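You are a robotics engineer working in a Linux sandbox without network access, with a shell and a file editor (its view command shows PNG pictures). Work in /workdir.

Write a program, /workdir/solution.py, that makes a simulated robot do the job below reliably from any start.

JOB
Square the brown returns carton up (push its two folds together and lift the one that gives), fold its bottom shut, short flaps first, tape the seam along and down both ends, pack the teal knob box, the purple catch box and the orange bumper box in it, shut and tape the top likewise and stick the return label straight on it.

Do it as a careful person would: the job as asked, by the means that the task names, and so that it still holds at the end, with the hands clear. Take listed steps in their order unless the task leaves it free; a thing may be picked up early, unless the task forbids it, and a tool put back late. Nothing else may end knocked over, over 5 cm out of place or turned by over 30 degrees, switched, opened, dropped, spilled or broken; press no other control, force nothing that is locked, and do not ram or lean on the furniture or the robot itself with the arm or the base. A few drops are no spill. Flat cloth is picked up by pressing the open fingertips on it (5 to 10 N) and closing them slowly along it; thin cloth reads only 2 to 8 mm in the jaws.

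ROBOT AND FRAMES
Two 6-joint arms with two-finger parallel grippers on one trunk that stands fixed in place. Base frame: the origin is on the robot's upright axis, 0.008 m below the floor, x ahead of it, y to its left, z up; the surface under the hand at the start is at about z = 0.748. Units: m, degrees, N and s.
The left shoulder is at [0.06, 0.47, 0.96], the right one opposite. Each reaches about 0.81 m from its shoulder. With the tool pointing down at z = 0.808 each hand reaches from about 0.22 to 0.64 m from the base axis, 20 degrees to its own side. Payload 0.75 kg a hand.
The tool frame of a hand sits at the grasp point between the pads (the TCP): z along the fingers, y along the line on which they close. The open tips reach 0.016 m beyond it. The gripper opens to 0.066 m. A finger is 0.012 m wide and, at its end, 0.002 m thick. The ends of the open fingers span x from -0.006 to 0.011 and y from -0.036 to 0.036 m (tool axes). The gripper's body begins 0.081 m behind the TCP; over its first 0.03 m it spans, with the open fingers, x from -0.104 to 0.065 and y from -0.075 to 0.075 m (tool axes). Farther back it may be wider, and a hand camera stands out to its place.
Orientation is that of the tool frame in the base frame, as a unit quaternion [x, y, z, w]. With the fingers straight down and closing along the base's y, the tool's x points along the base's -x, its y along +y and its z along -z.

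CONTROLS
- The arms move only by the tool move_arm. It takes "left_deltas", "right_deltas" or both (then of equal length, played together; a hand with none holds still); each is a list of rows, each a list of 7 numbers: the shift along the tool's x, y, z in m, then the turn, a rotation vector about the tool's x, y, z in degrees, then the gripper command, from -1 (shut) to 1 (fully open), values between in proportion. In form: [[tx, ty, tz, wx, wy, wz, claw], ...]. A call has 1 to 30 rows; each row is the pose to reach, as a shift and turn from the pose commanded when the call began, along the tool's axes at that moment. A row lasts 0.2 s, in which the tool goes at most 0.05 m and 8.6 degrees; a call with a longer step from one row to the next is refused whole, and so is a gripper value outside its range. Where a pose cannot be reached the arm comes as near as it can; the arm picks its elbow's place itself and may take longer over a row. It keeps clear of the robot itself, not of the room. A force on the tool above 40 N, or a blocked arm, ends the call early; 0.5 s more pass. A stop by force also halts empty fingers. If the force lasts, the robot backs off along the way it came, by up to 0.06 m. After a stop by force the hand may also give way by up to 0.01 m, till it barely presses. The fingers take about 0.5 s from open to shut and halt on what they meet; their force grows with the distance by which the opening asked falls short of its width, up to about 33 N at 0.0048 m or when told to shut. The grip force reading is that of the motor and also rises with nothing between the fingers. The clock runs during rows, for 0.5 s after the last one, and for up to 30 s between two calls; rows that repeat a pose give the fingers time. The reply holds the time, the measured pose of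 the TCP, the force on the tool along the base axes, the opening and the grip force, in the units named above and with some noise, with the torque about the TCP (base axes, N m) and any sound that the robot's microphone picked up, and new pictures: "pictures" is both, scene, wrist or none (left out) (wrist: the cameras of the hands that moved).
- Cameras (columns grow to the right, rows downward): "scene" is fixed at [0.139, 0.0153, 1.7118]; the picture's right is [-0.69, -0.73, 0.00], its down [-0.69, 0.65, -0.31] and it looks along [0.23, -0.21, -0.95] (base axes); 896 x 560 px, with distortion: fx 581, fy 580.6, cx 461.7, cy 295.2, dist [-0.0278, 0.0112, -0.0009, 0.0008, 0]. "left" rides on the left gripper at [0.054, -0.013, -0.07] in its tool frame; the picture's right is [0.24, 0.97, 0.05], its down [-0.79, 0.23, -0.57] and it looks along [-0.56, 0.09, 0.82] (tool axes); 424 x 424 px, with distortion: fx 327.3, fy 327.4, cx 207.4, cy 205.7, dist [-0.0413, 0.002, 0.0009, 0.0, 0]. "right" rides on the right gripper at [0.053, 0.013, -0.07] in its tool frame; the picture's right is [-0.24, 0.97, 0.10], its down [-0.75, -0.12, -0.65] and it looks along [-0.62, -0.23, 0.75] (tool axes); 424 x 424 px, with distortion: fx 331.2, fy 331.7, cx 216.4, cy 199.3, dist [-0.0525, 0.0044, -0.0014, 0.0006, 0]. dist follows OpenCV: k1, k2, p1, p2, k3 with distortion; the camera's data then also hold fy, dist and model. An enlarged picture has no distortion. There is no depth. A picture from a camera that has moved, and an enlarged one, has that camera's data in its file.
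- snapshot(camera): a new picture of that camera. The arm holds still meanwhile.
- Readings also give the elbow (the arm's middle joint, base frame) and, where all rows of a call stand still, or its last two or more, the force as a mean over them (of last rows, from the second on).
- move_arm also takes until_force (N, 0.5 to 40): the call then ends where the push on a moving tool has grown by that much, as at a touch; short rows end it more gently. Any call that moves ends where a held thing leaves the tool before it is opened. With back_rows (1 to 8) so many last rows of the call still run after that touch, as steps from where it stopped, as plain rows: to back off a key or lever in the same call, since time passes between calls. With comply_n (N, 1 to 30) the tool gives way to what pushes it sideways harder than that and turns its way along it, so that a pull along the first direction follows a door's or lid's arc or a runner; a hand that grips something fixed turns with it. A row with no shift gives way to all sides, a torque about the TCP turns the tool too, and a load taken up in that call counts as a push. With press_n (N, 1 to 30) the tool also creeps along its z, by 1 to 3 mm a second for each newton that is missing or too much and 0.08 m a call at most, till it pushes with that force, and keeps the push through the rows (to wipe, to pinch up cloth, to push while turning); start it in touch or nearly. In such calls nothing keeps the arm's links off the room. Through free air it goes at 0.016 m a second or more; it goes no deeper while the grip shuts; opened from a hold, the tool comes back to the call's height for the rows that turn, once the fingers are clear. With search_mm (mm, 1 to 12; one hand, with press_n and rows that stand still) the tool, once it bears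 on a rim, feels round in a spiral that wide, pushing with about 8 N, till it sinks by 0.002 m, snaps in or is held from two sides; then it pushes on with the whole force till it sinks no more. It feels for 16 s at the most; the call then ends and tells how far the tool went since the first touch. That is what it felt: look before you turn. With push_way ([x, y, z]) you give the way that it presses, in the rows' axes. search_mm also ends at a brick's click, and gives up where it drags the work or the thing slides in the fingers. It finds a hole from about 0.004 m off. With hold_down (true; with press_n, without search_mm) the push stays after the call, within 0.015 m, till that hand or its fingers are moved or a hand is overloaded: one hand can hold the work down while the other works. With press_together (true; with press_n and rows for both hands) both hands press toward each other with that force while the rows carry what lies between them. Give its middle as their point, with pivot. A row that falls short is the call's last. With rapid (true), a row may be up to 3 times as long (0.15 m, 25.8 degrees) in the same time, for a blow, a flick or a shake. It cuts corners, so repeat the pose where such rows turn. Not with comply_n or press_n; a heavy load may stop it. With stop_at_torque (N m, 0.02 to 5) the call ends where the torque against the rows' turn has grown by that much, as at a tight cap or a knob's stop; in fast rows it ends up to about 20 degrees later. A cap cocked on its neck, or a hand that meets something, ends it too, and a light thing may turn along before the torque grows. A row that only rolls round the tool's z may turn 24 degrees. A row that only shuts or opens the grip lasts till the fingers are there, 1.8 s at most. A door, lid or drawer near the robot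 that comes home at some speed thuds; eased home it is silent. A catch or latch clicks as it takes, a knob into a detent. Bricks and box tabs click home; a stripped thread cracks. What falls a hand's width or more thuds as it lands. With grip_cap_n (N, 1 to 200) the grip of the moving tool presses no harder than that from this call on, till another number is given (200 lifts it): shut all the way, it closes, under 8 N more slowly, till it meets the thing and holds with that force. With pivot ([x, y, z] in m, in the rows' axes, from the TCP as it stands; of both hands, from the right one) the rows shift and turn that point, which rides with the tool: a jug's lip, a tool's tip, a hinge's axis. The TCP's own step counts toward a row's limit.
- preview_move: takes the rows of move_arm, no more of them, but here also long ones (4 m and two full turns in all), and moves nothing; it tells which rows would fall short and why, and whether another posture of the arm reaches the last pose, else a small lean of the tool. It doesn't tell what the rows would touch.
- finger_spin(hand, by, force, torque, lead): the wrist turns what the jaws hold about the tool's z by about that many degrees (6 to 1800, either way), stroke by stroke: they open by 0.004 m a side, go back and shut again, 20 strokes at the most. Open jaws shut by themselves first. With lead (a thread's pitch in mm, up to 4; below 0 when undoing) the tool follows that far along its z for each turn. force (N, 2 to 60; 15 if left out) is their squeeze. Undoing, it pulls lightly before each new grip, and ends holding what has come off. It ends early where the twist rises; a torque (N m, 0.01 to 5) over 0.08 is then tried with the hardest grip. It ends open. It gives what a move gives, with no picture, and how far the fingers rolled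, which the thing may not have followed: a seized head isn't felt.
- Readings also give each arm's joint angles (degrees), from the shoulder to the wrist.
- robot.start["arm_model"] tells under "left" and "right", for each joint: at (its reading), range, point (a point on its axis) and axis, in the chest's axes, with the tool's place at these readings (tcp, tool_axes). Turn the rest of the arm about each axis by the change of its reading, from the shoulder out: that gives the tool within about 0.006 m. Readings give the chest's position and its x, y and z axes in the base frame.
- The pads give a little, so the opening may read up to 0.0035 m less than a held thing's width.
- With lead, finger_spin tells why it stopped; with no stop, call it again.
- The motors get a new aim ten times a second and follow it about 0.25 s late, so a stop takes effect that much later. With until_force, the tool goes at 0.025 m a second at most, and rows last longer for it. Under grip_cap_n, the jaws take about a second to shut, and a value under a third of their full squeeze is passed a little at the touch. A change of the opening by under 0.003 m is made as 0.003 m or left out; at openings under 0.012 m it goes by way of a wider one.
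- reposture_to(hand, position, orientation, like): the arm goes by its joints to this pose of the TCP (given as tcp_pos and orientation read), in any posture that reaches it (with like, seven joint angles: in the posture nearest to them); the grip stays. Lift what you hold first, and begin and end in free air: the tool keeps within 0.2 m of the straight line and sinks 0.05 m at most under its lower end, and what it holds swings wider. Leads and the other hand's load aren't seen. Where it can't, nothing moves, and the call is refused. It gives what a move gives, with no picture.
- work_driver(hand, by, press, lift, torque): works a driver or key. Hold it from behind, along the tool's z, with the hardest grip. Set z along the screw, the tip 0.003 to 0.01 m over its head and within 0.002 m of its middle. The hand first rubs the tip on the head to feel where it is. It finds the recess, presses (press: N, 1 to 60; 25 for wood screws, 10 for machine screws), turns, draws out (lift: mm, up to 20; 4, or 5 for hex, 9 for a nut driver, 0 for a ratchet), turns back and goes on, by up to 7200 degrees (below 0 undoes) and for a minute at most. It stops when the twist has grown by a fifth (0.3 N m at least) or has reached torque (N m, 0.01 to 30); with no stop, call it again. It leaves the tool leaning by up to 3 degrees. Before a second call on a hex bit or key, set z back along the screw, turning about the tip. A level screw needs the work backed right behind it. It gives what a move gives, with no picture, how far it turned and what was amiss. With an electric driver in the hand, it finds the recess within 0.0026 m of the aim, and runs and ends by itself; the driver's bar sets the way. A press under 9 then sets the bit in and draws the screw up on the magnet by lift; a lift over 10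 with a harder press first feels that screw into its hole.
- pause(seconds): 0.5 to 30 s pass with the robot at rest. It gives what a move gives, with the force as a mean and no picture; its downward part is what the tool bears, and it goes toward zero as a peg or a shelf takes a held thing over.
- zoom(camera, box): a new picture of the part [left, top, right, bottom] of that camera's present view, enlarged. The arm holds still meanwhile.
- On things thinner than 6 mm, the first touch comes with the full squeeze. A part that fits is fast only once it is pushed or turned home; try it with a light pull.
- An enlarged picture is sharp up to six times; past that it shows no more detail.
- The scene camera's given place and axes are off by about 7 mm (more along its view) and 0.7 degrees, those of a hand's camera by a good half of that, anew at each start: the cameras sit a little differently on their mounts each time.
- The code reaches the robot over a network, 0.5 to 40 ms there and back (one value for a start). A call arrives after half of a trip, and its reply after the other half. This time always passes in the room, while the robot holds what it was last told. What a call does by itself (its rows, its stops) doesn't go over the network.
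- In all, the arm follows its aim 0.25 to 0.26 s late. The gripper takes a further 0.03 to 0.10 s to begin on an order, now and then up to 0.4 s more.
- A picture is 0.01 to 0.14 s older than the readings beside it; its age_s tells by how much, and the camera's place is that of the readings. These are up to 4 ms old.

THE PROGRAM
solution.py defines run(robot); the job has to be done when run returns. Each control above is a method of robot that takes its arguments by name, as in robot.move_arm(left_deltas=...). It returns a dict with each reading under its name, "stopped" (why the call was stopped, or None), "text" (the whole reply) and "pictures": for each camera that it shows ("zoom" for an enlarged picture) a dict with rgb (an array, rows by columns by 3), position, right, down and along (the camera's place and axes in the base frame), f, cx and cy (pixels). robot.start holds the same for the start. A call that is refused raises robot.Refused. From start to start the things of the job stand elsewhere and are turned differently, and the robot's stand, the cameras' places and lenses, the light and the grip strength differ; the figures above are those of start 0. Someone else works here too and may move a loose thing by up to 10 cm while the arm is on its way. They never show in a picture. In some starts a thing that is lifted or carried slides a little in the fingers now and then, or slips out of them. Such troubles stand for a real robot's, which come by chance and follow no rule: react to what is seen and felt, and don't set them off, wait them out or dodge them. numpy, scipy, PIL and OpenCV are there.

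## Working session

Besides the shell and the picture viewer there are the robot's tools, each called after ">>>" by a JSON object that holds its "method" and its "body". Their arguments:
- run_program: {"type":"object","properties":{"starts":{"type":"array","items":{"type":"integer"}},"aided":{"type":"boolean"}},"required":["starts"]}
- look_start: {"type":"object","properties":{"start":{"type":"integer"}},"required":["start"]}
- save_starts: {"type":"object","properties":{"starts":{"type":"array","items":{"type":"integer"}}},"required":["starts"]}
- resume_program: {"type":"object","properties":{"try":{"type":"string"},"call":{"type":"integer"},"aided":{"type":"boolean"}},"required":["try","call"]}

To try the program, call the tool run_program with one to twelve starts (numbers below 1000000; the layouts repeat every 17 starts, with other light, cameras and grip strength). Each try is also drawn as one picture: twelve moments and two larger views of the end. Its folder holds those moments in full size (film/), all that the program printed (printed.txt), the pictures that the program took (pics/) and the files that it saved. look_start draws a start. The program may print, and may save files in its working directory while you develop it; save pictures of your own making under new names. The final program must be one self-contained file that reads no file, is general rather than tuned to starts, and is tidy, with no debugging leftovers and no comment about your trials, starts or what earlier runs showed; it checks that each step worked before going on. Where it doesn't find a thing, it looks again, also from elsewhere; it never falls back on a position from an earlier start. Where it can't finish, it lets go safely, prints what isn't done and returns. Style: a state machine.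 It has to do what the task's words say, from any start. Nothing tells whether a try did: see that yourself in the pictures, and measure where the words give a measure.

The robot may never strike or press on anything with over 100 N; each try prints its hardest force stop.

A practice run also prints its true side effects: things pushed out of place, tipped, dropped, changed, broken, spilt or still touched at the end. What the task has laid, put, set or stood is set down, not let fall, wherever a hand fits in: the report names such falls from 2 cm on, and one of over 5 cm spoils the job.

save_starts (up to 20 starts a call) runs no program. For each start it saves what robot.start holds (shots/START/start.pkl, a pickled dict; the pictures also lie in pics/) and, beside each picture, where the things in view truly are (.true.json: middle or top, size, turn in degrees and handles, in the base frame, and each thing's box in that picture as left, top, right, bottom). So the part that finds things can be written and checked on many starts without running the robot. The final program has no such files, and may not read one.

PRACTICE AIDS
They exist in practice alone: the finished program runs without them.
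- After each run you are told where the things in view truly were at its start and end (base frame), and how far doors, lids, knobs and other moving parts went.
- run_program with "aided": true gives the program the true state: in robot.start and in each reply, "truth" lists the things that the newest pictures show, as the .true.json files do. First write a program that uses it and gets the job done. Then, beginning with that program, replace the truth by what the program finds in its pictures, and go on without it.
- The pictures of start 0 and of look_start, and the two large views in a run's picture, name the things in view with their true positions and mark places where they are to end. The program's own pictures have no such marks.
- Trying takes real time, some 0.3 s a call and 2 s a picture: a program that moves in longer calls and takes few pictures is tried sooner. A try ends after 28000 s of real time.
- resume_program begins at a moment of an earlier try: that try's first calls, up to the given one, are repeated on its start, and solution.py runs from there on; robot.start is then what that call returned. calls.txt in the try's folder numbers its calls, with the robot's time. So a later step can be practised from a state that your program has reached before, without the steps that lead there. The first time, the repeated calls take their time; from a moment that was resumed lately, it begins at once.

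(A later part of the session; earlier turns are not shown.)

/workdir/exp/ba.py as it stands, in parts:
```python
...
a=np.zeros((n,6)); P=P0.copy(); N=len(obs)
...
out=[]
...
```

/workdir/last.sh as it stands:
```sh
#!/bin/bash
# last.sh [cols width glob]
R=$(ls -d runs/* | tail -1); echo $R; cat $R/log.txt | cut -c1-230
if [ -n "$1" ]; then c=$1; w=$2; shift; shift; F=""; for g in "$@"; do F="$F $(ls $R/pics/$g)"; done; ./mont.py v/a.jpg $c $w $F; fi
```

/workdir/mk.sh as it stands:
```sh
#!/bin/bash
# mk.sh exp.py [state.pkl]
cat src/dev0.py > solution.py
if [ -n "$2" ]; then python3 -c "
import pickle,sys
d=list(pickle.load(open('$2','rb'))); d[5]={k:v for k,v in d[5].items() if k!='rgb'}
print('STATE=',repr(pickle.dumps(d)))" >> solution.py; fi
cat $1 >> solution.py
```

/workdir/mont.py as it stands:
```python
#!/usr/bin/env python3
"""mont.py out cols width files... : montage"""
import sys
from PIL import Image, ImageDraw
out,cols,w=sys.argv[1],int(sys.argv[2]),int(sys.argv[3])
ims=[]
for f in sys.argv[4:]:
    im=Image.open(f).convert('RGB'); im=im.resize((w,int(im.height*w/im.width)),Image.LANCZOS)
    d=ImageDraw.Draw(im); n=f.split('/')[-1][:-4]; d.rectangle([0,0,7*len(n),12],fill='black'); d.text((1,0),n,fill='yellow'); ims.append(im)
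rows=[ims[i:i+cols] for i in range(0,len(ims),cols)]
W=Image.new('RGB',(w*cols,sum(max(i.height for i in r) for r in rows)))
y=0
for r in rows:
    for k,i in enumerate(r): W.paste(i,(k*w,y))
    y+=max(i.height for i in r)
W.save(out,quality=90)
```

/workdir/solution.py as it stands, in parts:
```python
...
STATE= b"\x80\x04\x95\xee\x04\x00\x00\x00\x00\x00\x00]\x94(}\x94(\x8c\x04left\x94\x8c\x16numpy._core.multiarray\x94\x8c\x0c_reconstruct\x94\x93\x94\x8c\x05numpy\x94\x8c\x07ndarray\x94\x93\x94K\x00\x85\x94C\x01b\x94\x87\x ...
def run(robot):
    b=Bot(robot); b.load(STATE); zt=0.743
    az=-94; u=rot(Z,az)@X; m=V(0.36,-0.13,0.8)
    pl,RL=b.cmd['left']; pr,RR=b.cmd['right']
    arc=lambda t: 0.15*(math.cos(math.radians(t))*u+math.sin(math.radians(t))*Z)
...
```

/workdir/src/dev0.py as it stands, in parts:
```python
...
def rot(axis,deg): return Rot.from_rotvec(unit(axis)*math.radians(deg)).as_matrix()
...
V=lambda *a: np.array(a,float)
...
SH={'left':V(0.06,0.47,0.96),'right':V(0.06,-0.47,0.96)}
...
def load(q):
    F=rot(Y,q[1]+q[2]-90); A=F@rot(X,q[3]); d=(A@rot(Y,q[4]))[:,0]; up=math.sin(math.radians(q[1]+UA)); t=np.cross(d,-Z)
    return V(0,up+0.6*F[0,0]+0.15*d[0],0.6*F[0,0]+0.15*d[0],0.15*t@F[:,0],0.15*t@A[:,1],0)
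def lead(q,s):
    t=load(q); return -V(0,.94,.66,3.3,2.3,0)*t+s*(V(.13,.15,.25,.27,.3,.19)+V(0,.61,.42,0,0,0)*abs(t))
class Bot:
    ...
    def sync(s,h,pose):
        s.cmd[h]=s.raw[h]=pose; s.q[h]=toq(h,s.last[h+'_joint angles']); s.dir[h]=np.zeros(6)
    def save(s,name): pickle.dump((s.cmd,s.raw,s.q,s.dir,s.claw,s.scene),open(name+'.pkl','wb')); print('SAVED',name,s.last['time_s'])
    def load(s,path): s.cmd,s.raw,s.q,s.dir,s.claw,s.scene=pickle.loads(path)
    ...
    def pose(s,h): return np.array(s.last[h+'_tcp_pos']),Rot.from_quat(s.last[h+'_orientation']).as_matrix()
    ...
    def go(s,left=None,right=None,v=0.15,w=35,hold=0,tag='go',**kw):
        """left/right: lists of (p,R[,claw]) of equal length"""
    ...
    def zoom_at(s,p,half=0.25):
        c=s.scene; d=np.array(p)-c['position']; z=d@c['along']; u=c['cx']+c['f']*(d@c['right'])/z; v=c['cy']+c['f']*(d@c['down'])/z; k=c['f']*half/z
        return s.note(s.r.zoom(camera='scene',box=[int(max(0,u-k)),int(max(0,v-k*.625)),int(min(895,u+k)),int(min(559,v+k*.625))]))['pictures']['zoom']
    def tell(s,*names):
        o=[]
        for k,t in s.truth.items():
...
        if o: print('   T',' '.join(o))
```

>>> {"method": "resume_program", "body": {"try": "runs/011_start2", "call": 28, "aided": true}}

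```text
start 2: the program ran to its end; ended at 93 s after 17 calls; force stops 1, the hardest at 40 N; side effects: w carton back is still touched; w carton left is still touched; picture: runs/013_start2/film.png
truly, at the start (base frame, m): brown returns carton middle [0.443, 0.002, 0.745], turned -88.0 degrees; teal knob box middle [0.247, 0.131, 0.761], turned -127.0 degrees; brown returns carton inside top [0.398, 0.0, 0.822], turned -88.0 degrees; purple catch box middle [0.381, 0.179, 0.76], turned -142.0 degrees; orange bumper box middle [0.232, 0.265, 0.758], turned 21.0 degrees; return label middle [0.503, 0.23, 0.818], turned -66.0 degrees; door panel middle [0.395, 0.372, 0.758], turned 7.0 degrees; brown returns carton back bottom flap middle [0.359, -0.151, 0.754], turned to 0.0 degrees (shut 90.0, open 0.0); label feeder middle [0.527, 0.24, 0.781], turned -66.0 degrees; press-in hinge middle [0.521, 0.408, 0.779], turned -41.0 degrees; brown returns carton front bottom flap middle [0.354, -0.001, 0.745], turned to 0.0 degrees (shut 90.0, open 0.0); brown returns carton back wall middle [0.448, -0.148, 0.754], turned to 178.0 degrees (shut 90.0, open 0.0); brown returns carton left bottom flap middle [0.357, 0.034, 0.752], turned to 0.0 degrees (shut 90.0, open 0.0); door panel middle [0.252, 0.357, 0.758], turned 10.0 degrees; plain stile middle [0.342, 0.469, 0.753], turned -172.0 degrees; brown returns carton left wall middle [0.441, 0.037, 0.752], turned to 2.0 degrees (shut 90.0, open 0.0)
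truly, at the end (base frame, m): brown returns carton middle [0.362, -0.098, 0.745], turned -96.0 degrees; teal knob box middle [0.247, 0.131, 0.761], turned -127.0 degrees; brown returns carton inside top [0.318, -0.093, 0.822], turned -96.0 degrees; purple catch box middle [0.344, 0.28, 0.76], turned -180.0 degrees; orange bumper box middle [0.232, 0.265, 0.758], turned 21.0 degrees; return label middle [0.503, 0.23, 0.818], turned -66.0 degrees; brown returns carton left wall middle [0.367, -0.051, 0.788], turned to 31.5 degrees (shut 90.0, open 0.0); brown returns carton right wall middle [0.344, -0.272, 0.784], turned to 31.5 degrees (shut 90.0, open 0.0); brown returns carton back wall middle [0.349, -0.225, 0.827], turned to 148.5 degrees (shut 90.0, open 0.0); brown returns carton left bottom flap middle [0.282, -0.042, 0.788], turned to -0.0 degrees (shut 90.0, open 0.0); brown returns carton right bottom flap middle [0.259, -0.263, 0.784], turned to -0.0 degrees (shut 90.0, open 0.0); brown returns carton left top flap middle [0.451, -0.06, 0.788], turned to -0.0 degrees (shut 90.0, open 0.0); brown returns carton back top flap middle [0.437, -0.234, 0.827], turned to 0.0 degrees (shut 90.0, open 0.0); brown returns carton back bottom flap middle [0.26, -0.216, 0.827], turned to 0.0 degrees (shut 90.0, open 0.0); brown returns carton front bottom flap middle [0.274, -0.088, 0.745], turned to 0.0 degrees (shut 90.0, open 0.0); brown returns carton front top flap middle [0.45, -0.107, 0.746], turned to 0.5 degrees (shut 90.0, open 0.0)
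truly, parts that move: brown returns carton back bottom flap turns from 90 (shut) to 0 (open) degrees: 0 at the start, 0 to 0 on the way, 0 at the end; brown returns carton front bottom flap turns from 90 (shut) to 0 (open) degrees: 0 at the start, 0 to 0.1 on the way, 0 at the end; brown returns carton back wall turns from 90 (shut) to 0 (open) degrees: 178 at the start, 52 to 178 on the way, 148.5 at the end; brown returns carton left bottom flap turns from 90 (shut) to 0 (open) degrees: 0 at the start, 0 to 0 on the way, -0 at the end; brown returns carton left wall turns from 90 (shut) to 0 (open) degrees: 2 at the start, 2 to 128 on the way, 31.5 at the end; brown returns carton right wall turns from 90 (shut) to 0 (open) degrees: 5.1 at the start, 5.1 to 128 on the way, 31.5 at the end; brown returns carton left top flap turns from 90 (shut) to 0 (open) degrees: 0 at the start, 0 to 0 on the way, -0 at the end; brown returns carton back top flap turns from 90 (shut) to 0 (open) degrees: 0 at the start, 0 to 0 on the way, 0 at the end
```

```bash
cd /workdir; ./last.sh 4 450 '*_zoom.png'
```

```text
runs/013_start2
43.6 go l p[0.372 0.035 0.764] e[12  5  6] r1.3 F[-1  6  4] w0
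43.6 go r p[ 0.351 -0.299  0.883] e[ 4  0 12] r2.3 F[ 7  0 -2] w0
   T c [0.362, -0.093, 0.749] y-95.0 t2 LW=58 RW=58 LB=0 LT=-0 BW=122 RB=-0 BT=-0 FB=0 BB=0 FT=0
46.6 go r p[ 0.356 -0.216  0.919] e[ 4  0 13] r2.2 F[-6 -5  1] w0
   T c [0.359, -0.096, 0.754] y-95.0 t1 LW=91 RW=91 LB=0 LT=0 RT=-0 BW=89 RB=-0 BT=0 FB=0 BB=0
SAVED s1 46.6
79.3 go r p[ 0.35  -0.265  0.906] e[ 1  1 13] r2.2 F[ 7  1 -3] w0
   T c [0.359, -0.097, 0.749] y-94.0 t2 LW=74 RW=74 LB=0 LT=0 BW=106 RT=-0 RB=-0 BT=0 FB=0 BB=0
80.8 go r p[ 0.35  -0.287  0.893] e[ 3  2 14] r2.2 F[ 0 -2  6] w0
   T c [0.359, -0.097, 0.749] y-94.0 t2 LW=65 RW=65 LB=0 LT=0 BW=115 RT=-0 RB=-0 BT=0 FB=0 BB=0
82.4 go r p[ 0.353 -0.31   0.877] e[ 7 -1 14] r2.6 F[ 0 -4  8] w0
   T c [0.361, -0.095, 0.749] y-93.0 t2 LW=54 RW=54 LB=0 LT=0 BW=126 RB=-0 BT=0 FB=0 BB=0 FT=0
86.1 go r p[ 0.36  -0.19   0.919] e[ 6 -5 14] r2.1 F[-6 -7  1] w0
   T c [0.361, -0.094, 0.755] y-95.0 t1 LW=100 RW=100 LB=0 LT=0 RT=-0 BW=80 RB=-0 BT=0 FB=0 BB=0
87.7 go r p[ 0.366 -0.168  0.913] e[10 -8 13] r2.3 F[ -7 -12   1] w0
   T c [0.364, -0.137, 0.777] y-95.0 t1 LW=128 RW=128 LB=0 RB=-0 LT=0 RT=-0 BW=52 BB=0 BT=0 FB=0
92.6 go r p[ 0.349 -0.33   0.842] e[ 5  3 11] r2.0 F[0 0 4] w0
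   T c [0.362, -0.098, 0.745] y-96.0 t0 LW=32 RW=32 BW=148 LB=-0 RB=-0 LT=-0 BT=0 BB=0 FB=0 FT=0
```

View /workdir/v/a.jpg

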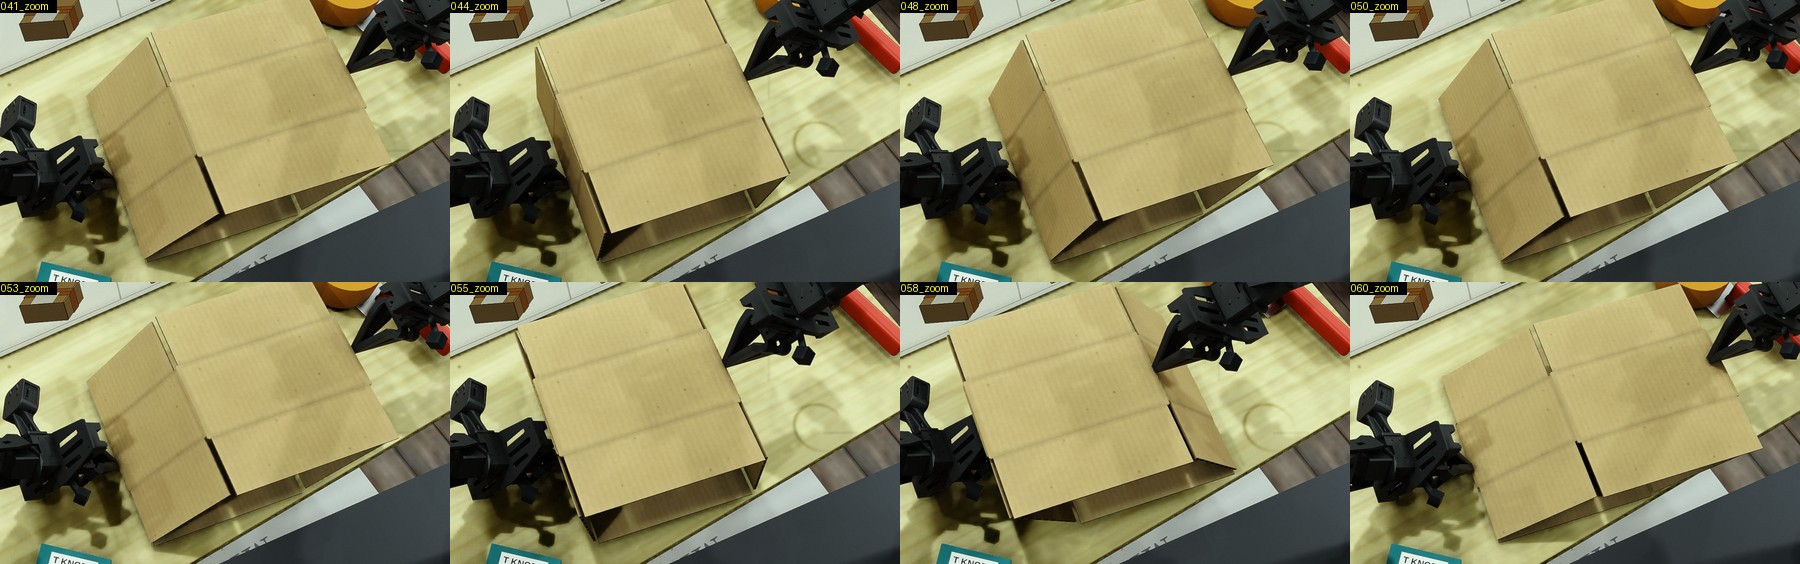

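```bash
cd /workdir; tail -4 runs/013_start2/calls.txt; cat > exp/e7.py <<'EOF'
def run(robot):
    b=Bot(robot); b.load(STATE); zt=0.743
    az=-94; u=rot(Z,az)@X; m=V(0.36,-0.13,0.8)
    for h in SH: b.sync(h,b.pose(h))
    pr,RR=b.pose('right'); pl,RL=b.pose('left')
    b.go(right=(pr+0.03*u,RR),v=0.04); b.zoom_at(m,0.3); b.tell()
    b.go(right=(pr+0.03*u-0.06*RR[:,2],RR),v=0.04); b.zoom_at(m,0.3); b.tell()
    b.go(left=(pl-0.03*u,RL),v=0.04); b.zoom_at(m,0.3); b.tell()
    robot.pause(seconds=10); b.zoom_at(m,0.3); b.tell(); b.save('s1')
EOF
./mk.sh exp/e7.py runs/010_start2/s1.pkl
```

```text
42 87.7 s move_arm
43 87.7 s zoom
44 92.6 s move_arm
45 92.6 s zoom
```

>>> {"method": "resume_program", "body": {"try": "runs/013_start2", "call": 42, "aided": true}}

```text
start 2: the program ran to its end; ended at 103 s after 8 calls; force stops 0; side effects: none; picture: runs/014_start2/film.png
truly, at the start (base frame, m): brown returns carton middle [0.443, 0.002, 0.745], turned -88.0 degrees; teal knob box middle [0.247, 0.131, 0.761], turned -127.0 degrees; brown returns carton inside top [0.398, 0.0, 0.822], turned -88.0 degrees; purple catch box middle [0.381, 0.179, 0.76], turned -142.0 degrees; orange bumper box middle [0.232, 0.265, 0.758], turned 21.0 degrees; return label middle [0.503, 0.23, 0.818], turned -66.0 degrees; door panel middle [0.395, 0.372, 0.758], turned 7.0 degrees; brown returns carton back bottom flap middle [0.359, -0.151, 0.754], turned to 0.0 degrees (shut 90.0, open 0.0); label feeder middle [0.527, 0.24, 0.781], turned -66.0 degrees; press-in hinge middle [0.521, 0.408, 0.779], turned -41.0 degrees; brown returns carton front bottom flap middle [0.354, -0.001, 0.745], turned to 0.0 degrees (shut 90.0, open 0.0); brown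 returns carton back wall middle [0.448, -0.148, 0.754], turned to 178.0 degrees (shut 90.0, open 0.0); brown returns carton left bottom flap middle [0.357, 0.034, 0.752], turned to 0.0 degrees (shut 90.0, open 0.0); door panel middle [0.252, 0.357, 0.758], turned 10.0 degrees; plain stile middle [0.342, 0.469, 0.753], turned -172.0 degrees; brown returns carton left wall middle [0.441, 0.037, 0.752], turned to 2.0 degrees (shut 90.0, open 0.0)
truly, at the end (base frame, m): brown returns carton middle [0.358, -0.102, 0.745], turned -95.0 degrees; teal knob box middle [0.247, 0.131, 0.761], turned -127.0 degrees; purple catch box middle [0.344, 0.28, 0.76], turned -180.0 degrees; orange bumper box middle [0.232, 0.265, 0.758], turned 21.0 degrees; return label middle [0.503, 0.23, 0.818], turned -66.0 degrees; brown returns carton left wall middle [0.366, -0.02, 0.817], turned to 66.7 degrees (shut 90.0, open 0.0); brown returns carton back wall middle [0.353, -0.161, 0.887], turned to 113.3 degrees (shut 90.0, open 0.0); brown returns carton left bottom flap middle [0.281, -0.012, 0.817], turned to -0.0 degrees (shut 90.0, open 0.0); brown returns carton left top flap middle [0.45, -0.028, 0.817], turned to -0.0 degrees (shut 90.0, open 0.0); brown returns carton back top flap middle [0.441, -0.169, 0.887], turned to 0.0 degrees (shut 90.0, open 0.0); brown returns carton back bottom flap middle [0.264, -0.153, 0.887], turned to 0.0 degrees (shut 90.0, open 0.0); brown returns carton right wall middle [0.345, -0.243, 0.815], turned to 66.7 degrees (shut 90.0, open 0.0); brown returns carton right top flap middle [0.43, -0.25, 0.815], turned to 0.0 degrees (shut 90.0, open 0.0); brown returns carton right bottom flap middle [0.261, -0.235, 0.815], turned to -0.0 degrees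 (shut 90.0, open 0.0); brown returns carton front bottom flap middle [0.27, -0.094, 0.746], turned to 0.9 degrees (shut 90.0, open 0.0); brown returns carton front top flap middle [0.447, -0.11, 0.746], turned to 1.1 degrees (shut 90.0, open 0.0)
truly, parts that move: brown returns carton back bottom flap turns from 90 (shut) to 0 (open) degrees: 0 at the start, 0 to 0 on the way, 0 at the end; brown returns carton front bottom flap turns from 90 (shut) to 0 (open) degrees: 0 at the start, 0 to 0.9 on the way, 0.9 at the end; brown returns carton back wall turns from 90 (shut) to 0 (open) degrees: 178 at the start, 52 to 178 on the way, 113.3 at the end; brown returns carton left bottom flap turns from 90 (shut) to 0 (open) degrees: 0 at the start, 0 to 0 on the way, -0 at the end; brown returns carton left wall turns from 90 (shut) to 0 (open) degrees: 2 at the start, 2 to 128 on the way, 66.7 at the end; brown returns carton right wall turns from 90 (shut) to 0 (open) degrees: 56.2 at the start, 53.7 to 128 on the way, 66.7 at the end; brown returns carton left top flap turns from 90 (shut) to 0 (open) degrees: -0 at the start, -0 to -0 on the way, -0 at the end; brown returns carton right bottom flap turns from 90 (shut) to 0 (open) degrees: -0 at the start, -0 to -0 on the way, -0 at the end
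```

```bash
cd /workdir; ./last.sh 4 450 '*_zoom.png'
```

```text
runs/014_start2
89.0 go r p[ 0.358 -0.183  0.919] e[-5 14  7] r1.6 F[ 8  6 -2] w0
   T c [0.358, -0.102, 0.745] y-95.0 t0 BW=104 LW=76 BT=0 LB=-0 BB=0 RW=76 LT=-0 RT=0 RB=-0 FB=1
91.2 go r p[ 0.352 -0.223  0.962] e[-6 12  3] r1.5 F[ 1  1 -5] w0
   T c [0.358, -0.102, 0.745] y-95.0 t0 LW=67 BW=113 LB=-0 LT=-0 BT=0 BB=0 RW=67 FB=1 FT=1 RT=0
92.5 go l p[0.371 0.055 0.773] e[-10 -14  10] r2.4 F[ 6 -6 -7] w0
   T c [0.358, -0.102, 0.745] y-95.0 t0 LW=67 BW=113 LB=-0 LT=-0 BT=0 BB=0 RW=67 RT=0 RB=-0 FB=1
   T c [0.358, -0.102, 0.745] y-95.0 t0 LW=67 BW=113 LB=-0 LT=-0 BT=0 BB=0 RW=67 RT=0 RB=-0 FB=1
SAVED s1 92.5
```

```bash
cd /workdir
python3 - <<'EOF'
import json,numpy as np,cv2
c=json.load(open('runs/003_start1/pics/016_zoom.json')); im=cv2.imread('runs/003_start1/pics/016_zoom.png')
R=np.column_stack([c['right'],c['down'],c['along']]); out=[]
for h in (0.054,0.002):
    gx,gy=np.meshgrid(np.arange(-0.18,0.18,0.00025),np.arange(0.085,-0.085,-0.00025))
    q=(np.stack([gx+0.453,gy-0.522,gx*0+0.733+h],-1)-c['position'])@R
    o=cv2.remap(im,(c['f']*q[...,0]/q[...,2]+c['cx']).astype('f4'),(c['f']*q[...,1]/q[...,2]+c['cy']).astype('f4'),cv2.INTER_CUBIC)
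    g=o.copy()
    for x in range(-18,18,2): cv2.line(g,((x+18)*40,0),((x+18)*40,680),(255,0,0),1); cv2.putText(o,str(x),((x+18)*40+2,12),0,0.45,(0,0,0),1)
    for y in range(-8,9,2): cv2.line(g,(0,340-y*40),(1440,340-y*40),(255,0,0),1); cv2.putText(o,str(y),(2,338-y*40),0,0.45,(0,0,0),1)
    out.append(cv2.addWeighted(o,.7,g,.3,0))
cv2.imwrite('v/a.jpg',np.vstack(out))
EOF
```

```text
(no output)
```

View /workdir/v/a.jpg

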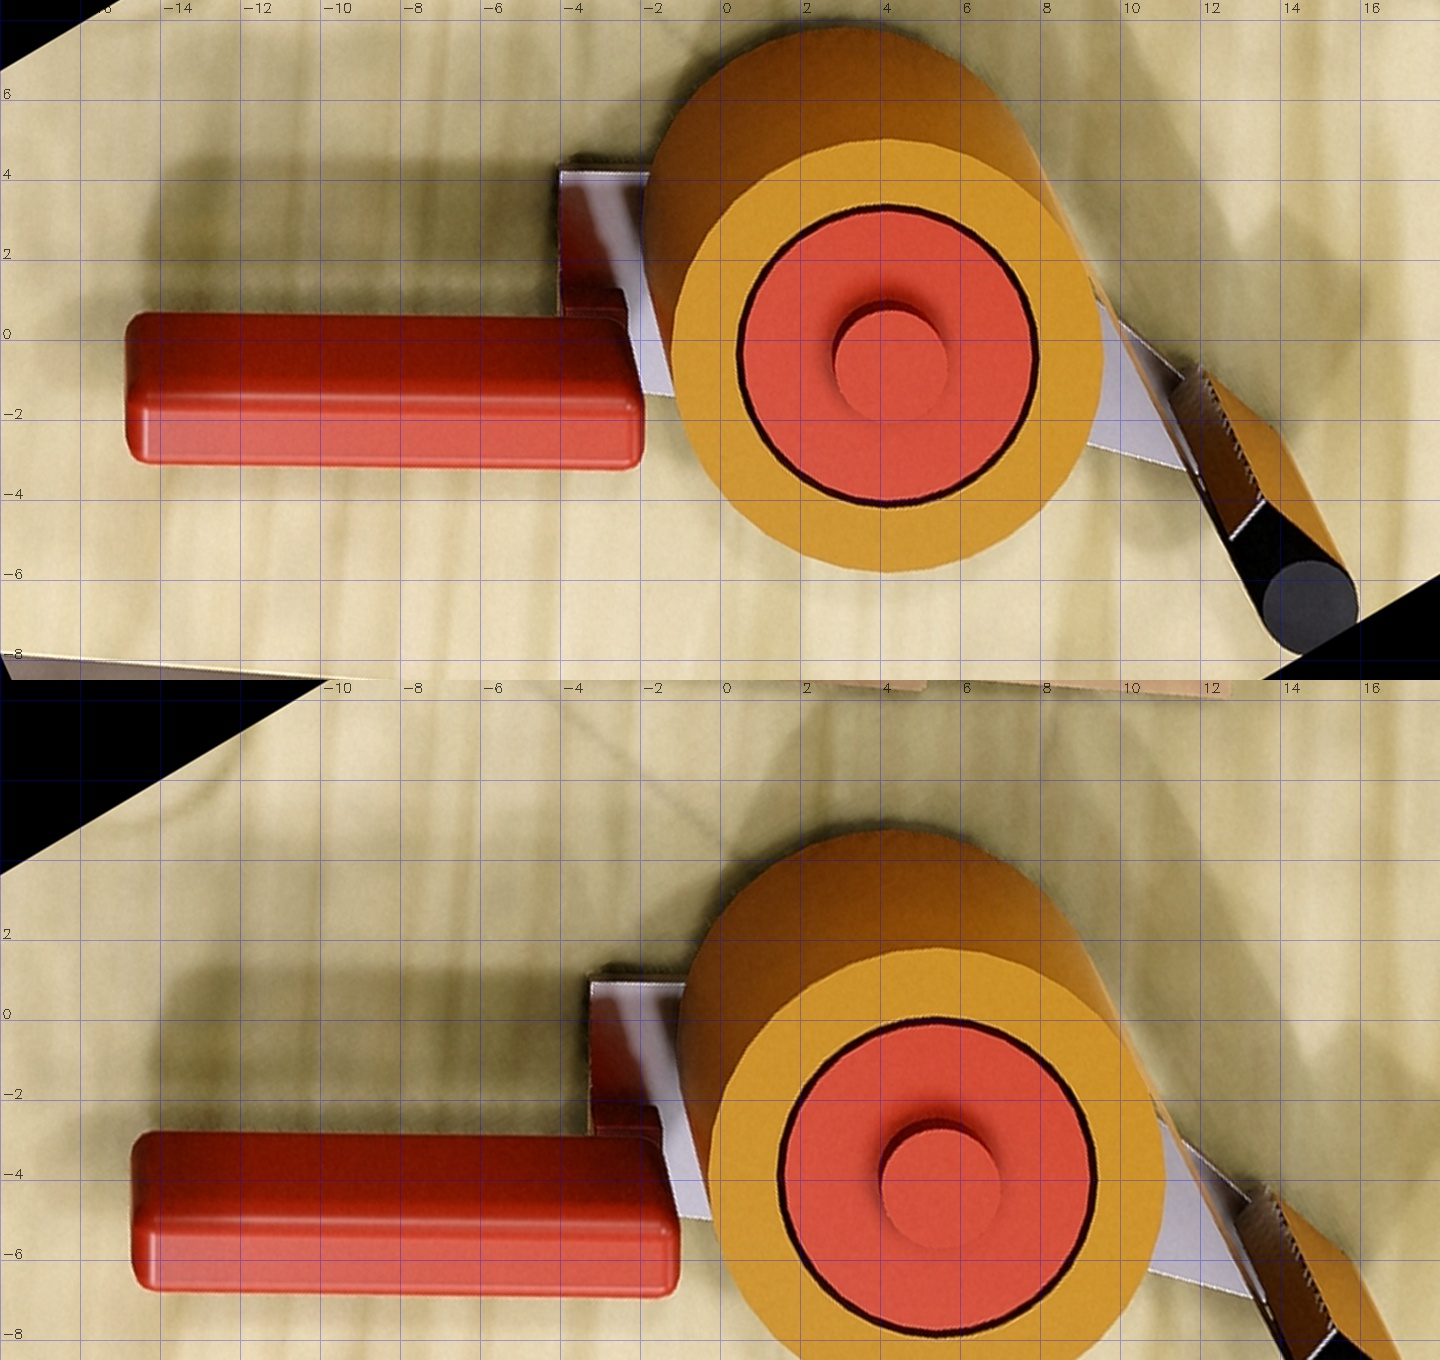

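```bash
cd /workdir; ls; cat src/dev0.py; cat mk.sh last.sh
```

```text
exp
last.sh
mk.sh
mont.py
pics
runs
shots
solution.py
src
start0
v
import math, time, pickle, json
import numpy as np, cv2
from scipy.spatial.transform import Rotation as Rot
X,Y,Z=np.eye(3)
np.set_printoptions(precision=3,suppress=True,linewidth=200)
def unit(v):
    v=np.asarray(v,float); return v/np.linalg.norm(v)
def rot(axis,deg): return Rot.from_rotvec(unit(axis)*math.radians(deg)).as_matrix()
def rvec(R): return Rot.from_matrix(R).as_rotvec(degrees=True)
def rmat(v): return Rot.from_rotvec(v,degrees=True).as_matrix()
def frame_zy(z,y):
    z=unit(z); y=unit(np.asarray(y,float)-z*np.dot(y,z)); return np.column_stack([np.cross(y,z),y,z])
def frame_zx(z,x):
    z=unit(z); x=unit(np.asarray(x,float)-z*np.dot(x,z)); return np.column_stack([x,np.cross(z,x),z])
def aim(az,down,roll=0):
    """fingers point to azimuth az, `down` degrees under level; roll 0 has tool x downward/backward"""
    return rot(Z,az)@rot(Y,90+down)@rot(Z,roll)
V=lambda *a: np.array(a,float)
_log=open('log.txt','w')
def print(*a):
    _log.write(' '.join(str(x) for x in a)+'\n'); _log.flush()
SH={'left':V(0.06,0.47,0.96),'right':V(0.06,-0.47,0.96)}
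LO=V(-175,-104,2,-175,-105,-175); HI=V(175,70,178,175,126,175)
UP=math.hypot(0.05955,0.3); UA=math.degrees(math.atan2(0.05955,0.3))
def toq(h,j):
    s=1 if h=='right' else -1
    return V(s*j[0],j[1],j[3],s*j[4],j[5],s*j[6])
def fromq(h,q):
    s=1 if h=='right' else -1
    return [float(a) for a in (s*q[0],q[1],0,q[2],s*q[3],q[4],s*q[5])]
def fk(h,q):
    A=rot(Z,q[0]); e=SH[h]+A@rot(Y,q[1])@V(0.05955,0,0.3); F=A@rot(Y,q[1]+q[2]-90); w=e+0.3*F[:,0]
    R=F@rot(X,q[3])@rot(Y,q[4])@rot(X,q[5])@rot(Y,90)
    return w+0.1997*R[:,2],R
def ik(h,p,R,flip=False):
    w=p-0.1997*R[:,2]-SH[h]; yaw=math.degrees(math.atan2(w[1],w[0])); r=math.hypot(w[0],w[1]); d=math.hypot(r,w[2])
    if d>UP+0.3: return None
    a=math.degrees(math.acos((UP*UP+d*d-0.09)/(2*UP*d))); el=math.degrees(math.acos((UP*UP+0.09-d*d)/(2*UP*0.3)))
    q2=math.degrees(math.atan2(r,w[2]))-a-UA; q3=180-el+UA
    M=(rot(Z,yaw)@rot(Y,q2+q3-90)).T@R@rot(Y,-90)
    q5=math.degrees(math.acos(np.clip(M[0,0],-1,1))); q4=math.degrees(math.atan2(M[1,0],-M[2,0])); q6=math.degrees(math.atan2(M[0,1],M[0,2]))
    if flip: q4,q5,q6=(q4+360)%360-180,-q5,(q6+360)%360-180
    return V(yaw,q2,q3,q4,q5,q6)
def load(q):
    F=rot(Y,q[1]+q[2]-90); A=F@rot(X,q[3]); d=(A@rot(Y,q[4]))[:,0]; up=math.sin(math.radians(q[1]+UA)); t=np.cross(d,-Z)
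    return V(0,up+0.6*F[0,0]+0.15*d[0],0.6*F[0,0]+0.15*d[0],0.15*t@F[:,0],0.15*t@A[:,1],0)
def lead(q,s):
    t=load(q); return -V(0,.94,.66,3.3,2.3,0)*t+s*(V(.13,.15,.25,.27,.3,.19)+V(0,.61,.42,0,0,0)*abs(t))
class Bot:
    def comp(s,h,p,R):
        q=ik(h,p,R,s.q[h][4]<0)
        if q is None: print('UNREACH',h,p); return p,R
        if (q<LO).any() or (q>HI).any(): print('LIMIT',h,q)
        s.dir[h]=np.clip(s.dir[h]+(q-s.q[h])/0.3,-1,1); s.q[h]=q
        return fk(h,q+lead(q,s.dir[h]))
    def sync(s,h,pose):
        s.cmd[h]=s.raw[h]=pose; s.q[h]=toq(h,s.last[h+'_joint angles']); s.dir[h]=np.zeros(6)
    def save(s,name): pickle.dump((s.cmd,s.raw,s.q,s.dir,s.claw,s.scene),open(name+'.pkl','wb')); print('SAVED',name,s.last['time_s'])
    def load(s,path): s.cmd,s.raw,s.q,s.dir,s.claw,s.scene=pickle.loads(path)
    def __init__(s,robot):
        s.r=robot; s.last=robot.start; s.cmd={}; s.claw={}; s.truth={}; s.raw={}; s.q={}; s.dir={}; s.quiet=False
        s.note(robot.start)
        for h in ('left','right'):
            if h+'_tcp_pos' not in s.last: s.last=robot.pause(seconds=0.5)
            s.sync(h,s.pose(h)); s.claw[h]=1 if s.last[h+'_gripper_width']>0.06 else -1
    def note(s,r):
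        if 'left_tcp_pos' in r: s.last=r
        if 'truth' in r: s.truth={t['name'].replace('brown returns carton','c').strip():t for t in r['truth']}
        return r
    def pose(s,h): return np.array(s.last[h+'_tcp_pos']),Rot.from_quat(s.last[h+'_orientation']).as_matrix()
    def rep(s,tag,hands):
        r=s.last
        for h in ([] if s.quiet else hands):
            p,R=s.pose(h); pc,Rc=s.cmd[h]
            print(f"{r['time_s']:.1f} {tag} {h[0]} p{p} e{np.round((p-pc)*1000).astype(int)} r{np.linalg.norm(rvec(R@Rc.T)):.1f} F{np.round(r[h+'_force']).astype(int)} w{r[h+'_gripper_width']*1000:.0f}")
        ex={k:v for k,v in r.items() if not k.startswith(('left_','right_','chest')) and 'allow' not in k and k not in('text','pictures','truth','time_s','arm_model','stops so far') and v is not None}
        if ex: print('   !!',ex)
    def jump(s,h,p,R,like=None):
        kw={'like':list(like)} if like is not None else {}
        s.note(s.r.reposture_to(hand=h,position=[float(a) for a in p],orientation=[float(a) for a in Rot.from_matrix(R).as_quat()],**kw))
        s.sync(h,(np.array(p,float),R)); s.rep('jump',[h])
    def go(s,left=None,right=None,v=0.15,w=35,hold=0,tag='go',**kw):
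        """left/right: lists of (p,R[,claw]) of equal length"""
        P={h:([x] if isinstance(x,tuple) else list(x)) for h,x in (('left',left),('right',right)) if x is not None}
        rows={h:[] for h in P}; cur={h:(*s.cmd[h],s.claw[h]) for h in P}
        for i in range(max(len(x) for x in P.values())):
            nxt={}
            for h in P:
                t=P[h][min(i,len(P[h])-1)]
                nxt[h]=(cur[h][0] if t[0] is None else np.array(t[0],float),cur[h][1] if t[1] is None else t[1],t[2] if len(t)>2 else cur[h][2])
            n=max(max(1,math.ceil(np.linalg.norm(nxt[h][0]-cur[h][0])/(v*.2)-1e-6),math.ceil(np.linalg.norm(rvec(cur[h][1].T@nxt[h][1]))/(w*.2)-1e-6)) for h in P)
            for h in P:
                dv=rvec(cur[h][1].T@nxt[h][1])
                for k in range(1,n+1): rows[h].append((cur[h][0]+(nxt[h][0]-cur[h][0])*k/n,cur[h][1]@rmat(dv*k/n),nxt[h][2]))
            cur=nxt
        for h in P: rows[h]+=[rows[h][-1]]*hold
        N=len(next(iter(rows.values()))); pics=kw.pop('pictures',None)
        for a in range(0,N,30):
            args={}
            for h in P:
                p0,R0=s.raw[h]; part=[(*s.comp(h,p,R),c) for p,R,c in rows[h][a:a+30]]; s.raw[h]=part[-1][:2]
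                args[h+'_deltas']=[[*map(float,R0.T@(p-p0)),*map(float,rvec(R0.T@R)),float(c)] for p,R,c in part]
            if pics and a+30>=N: args['pictures']=pics
            r=s.note(s.r.move_arm(**args,**kw))
            for h in P:
                p,R,c=rows[h][a:a+30][-1]; s.cmd[h]=(p,R); s.claw[h]=c
            s.rep(tag,P)
            if r['stopped']:
                for h in P: s.sync(h,s.pose(h))
                break
        return r
    def snap(s,c='scene'): return s.note(s.r.snapshot(camera=c))['pictures'][c]
    def zoom_at(s,p,half=0.25):
        c=s.scene; d=np.array(p)-c['position']; z=d@c['along']; u=c['cx']+c['f']*(d@c['right'])/z; v=c['cy']+c['f']*(d@c['down'])/z; k=c['f']*half/z
        return s.note(s.r.zoom(camera='scene',box=[int(max(0,u-k)),int(max(0,v-k*.625)),int(min(895,u+k)),int(min(559,v+k*.625))]))['pictures']['zoom']
    def tell(s,*names):
        o=[]
        for k,t in s.truth.items():
            if 'now' in t: o.append(''.join(w[0] for w in k.split()[1:3]).upper()+f"={t['now']:.0f}")
            elif k=='c' or any(n in k for n in names): o.append(f"{k} {t.get('centre')} y{t.get('yaw')} t{t.get('tilt')}")
        if o: print('   T',' '.join(o))
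#!/bin/bash
# mk.sh exp.py [state.pkl]
cat src/dev0.py > solution.py
if [ -n "$2" ]; then python3 -c "
import pickle,sys
d=list(pickle.load(open('$2','rb'))); d[5]={k:v for k,v in d[5].items() if k!='rgb'}
print('STATE=',repr(pickle.dumps(d)))" >> solution.py; fi
cat $1 >> solution.py
#!/bin/bash
# last.sh [cols width glob]
R=$(ls -d runs/* | tail -1); echo $R; cat $R/log.txt | cut -c1-230
if [ -n "$1" ]; then c=$1; w=$2; shift; shift; F=""; for g in "$@"; do F="$F $(ls $R/pics/$g)"; done; ./mont.py v/a.jpg $c $w $F; fi
```

```bash
cd /workdir; ls exp runs; cat exp/e7.py; cat exp/e6.py
```

```text
exp:
ba.py
e1.py
e2.py
e3.py
e4.py
e5.py
e6.py
e7.py
fric.py

runs:
002_start8
003_start1
004_start2
005_start2
006_start8
007_start2
008_start2
009_start2
010_start2
011_start2
012_start2
013_start2
014_start2
def run(robot):
    b=Bot(robot); b.load(STATE); zt=0.743
    az=-94; u=rot(Z,az)@X; m=V(0.36,-0.13,0.8)
    for h in SH: b.sync(h,b.pose(h))
    pr,RR=b.pose('right'); pl,RL=b.pose('left')
    b.go(right=(pr+0.03*u,RR),v=0.04); b.zoom_at(m,0.3); b.tell()
    b.go(right=(pr+0.03*u-0.06*RR[:,2],RR),v=0.04); b.zoom_at(m,0.3); b.tell()
    b.go(left=(pl-0.03*u,RL),v=0.04); b.zoom_at(m,0.3); b.tell()
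    robot.pause(seconds=10); b.zoom_at(m,0.3); b.tell(); b.save('s1')
def run(robot):
    b=Bot(robot); b.load(STATE); zt=0.743
    az=-94; u=rot(Z,az)@X; m=V(0.36,-0.13,0.8)
    pl,RL=b.cmd['left']; pr,RR=b.cmd['right']
    arc=lambda t: 0.15*(math.cos(math.radians(t))*u+math.sin(math.radians(t))*Z)
    d=0.014
    b.sync('left',(pl+d*u-0.6*d*X,RL)); b.sync('right',(pr-arc(8)-0.008*Z+arc(50)-d*u-0.4*d*X,RR))
    b.dir['right'][1:3]=-1
    for h in SH: b.raw[h]=b.comp(h,*b.cmd[h])
    sh=0.06*u-0.04*X; d=0.008
    tl=pl+0.016*RL[:,2]+d*u-0.6*d*X+sh+0.001*Z; RL=aim(az,40,-90)
    P=lambda t: (pr-arc(8)-0.013*Z+arc(t)-d*u-0.4*d*X+sh,RR)
    b.go(left=(tl-0.016*RL[:,2],RL),right=P(50),v=0.04,w=10); b.zoom_at(m,0.3); b.tell()
    def sweep(ts,pic=True):
        b.go(right=[P(t) for t in ts],v=0.06,hold=2); b.zoom_at(m,0.3); b.tell()
    sweep([60,75,85]); b.save('s1'); robot.pause(seconds=30); sweep([75,65]); sweep([55]); sweep([45])
    sweep([60,75,90,97]); sweep([107]); sweep([90,75,60,45,30])
```

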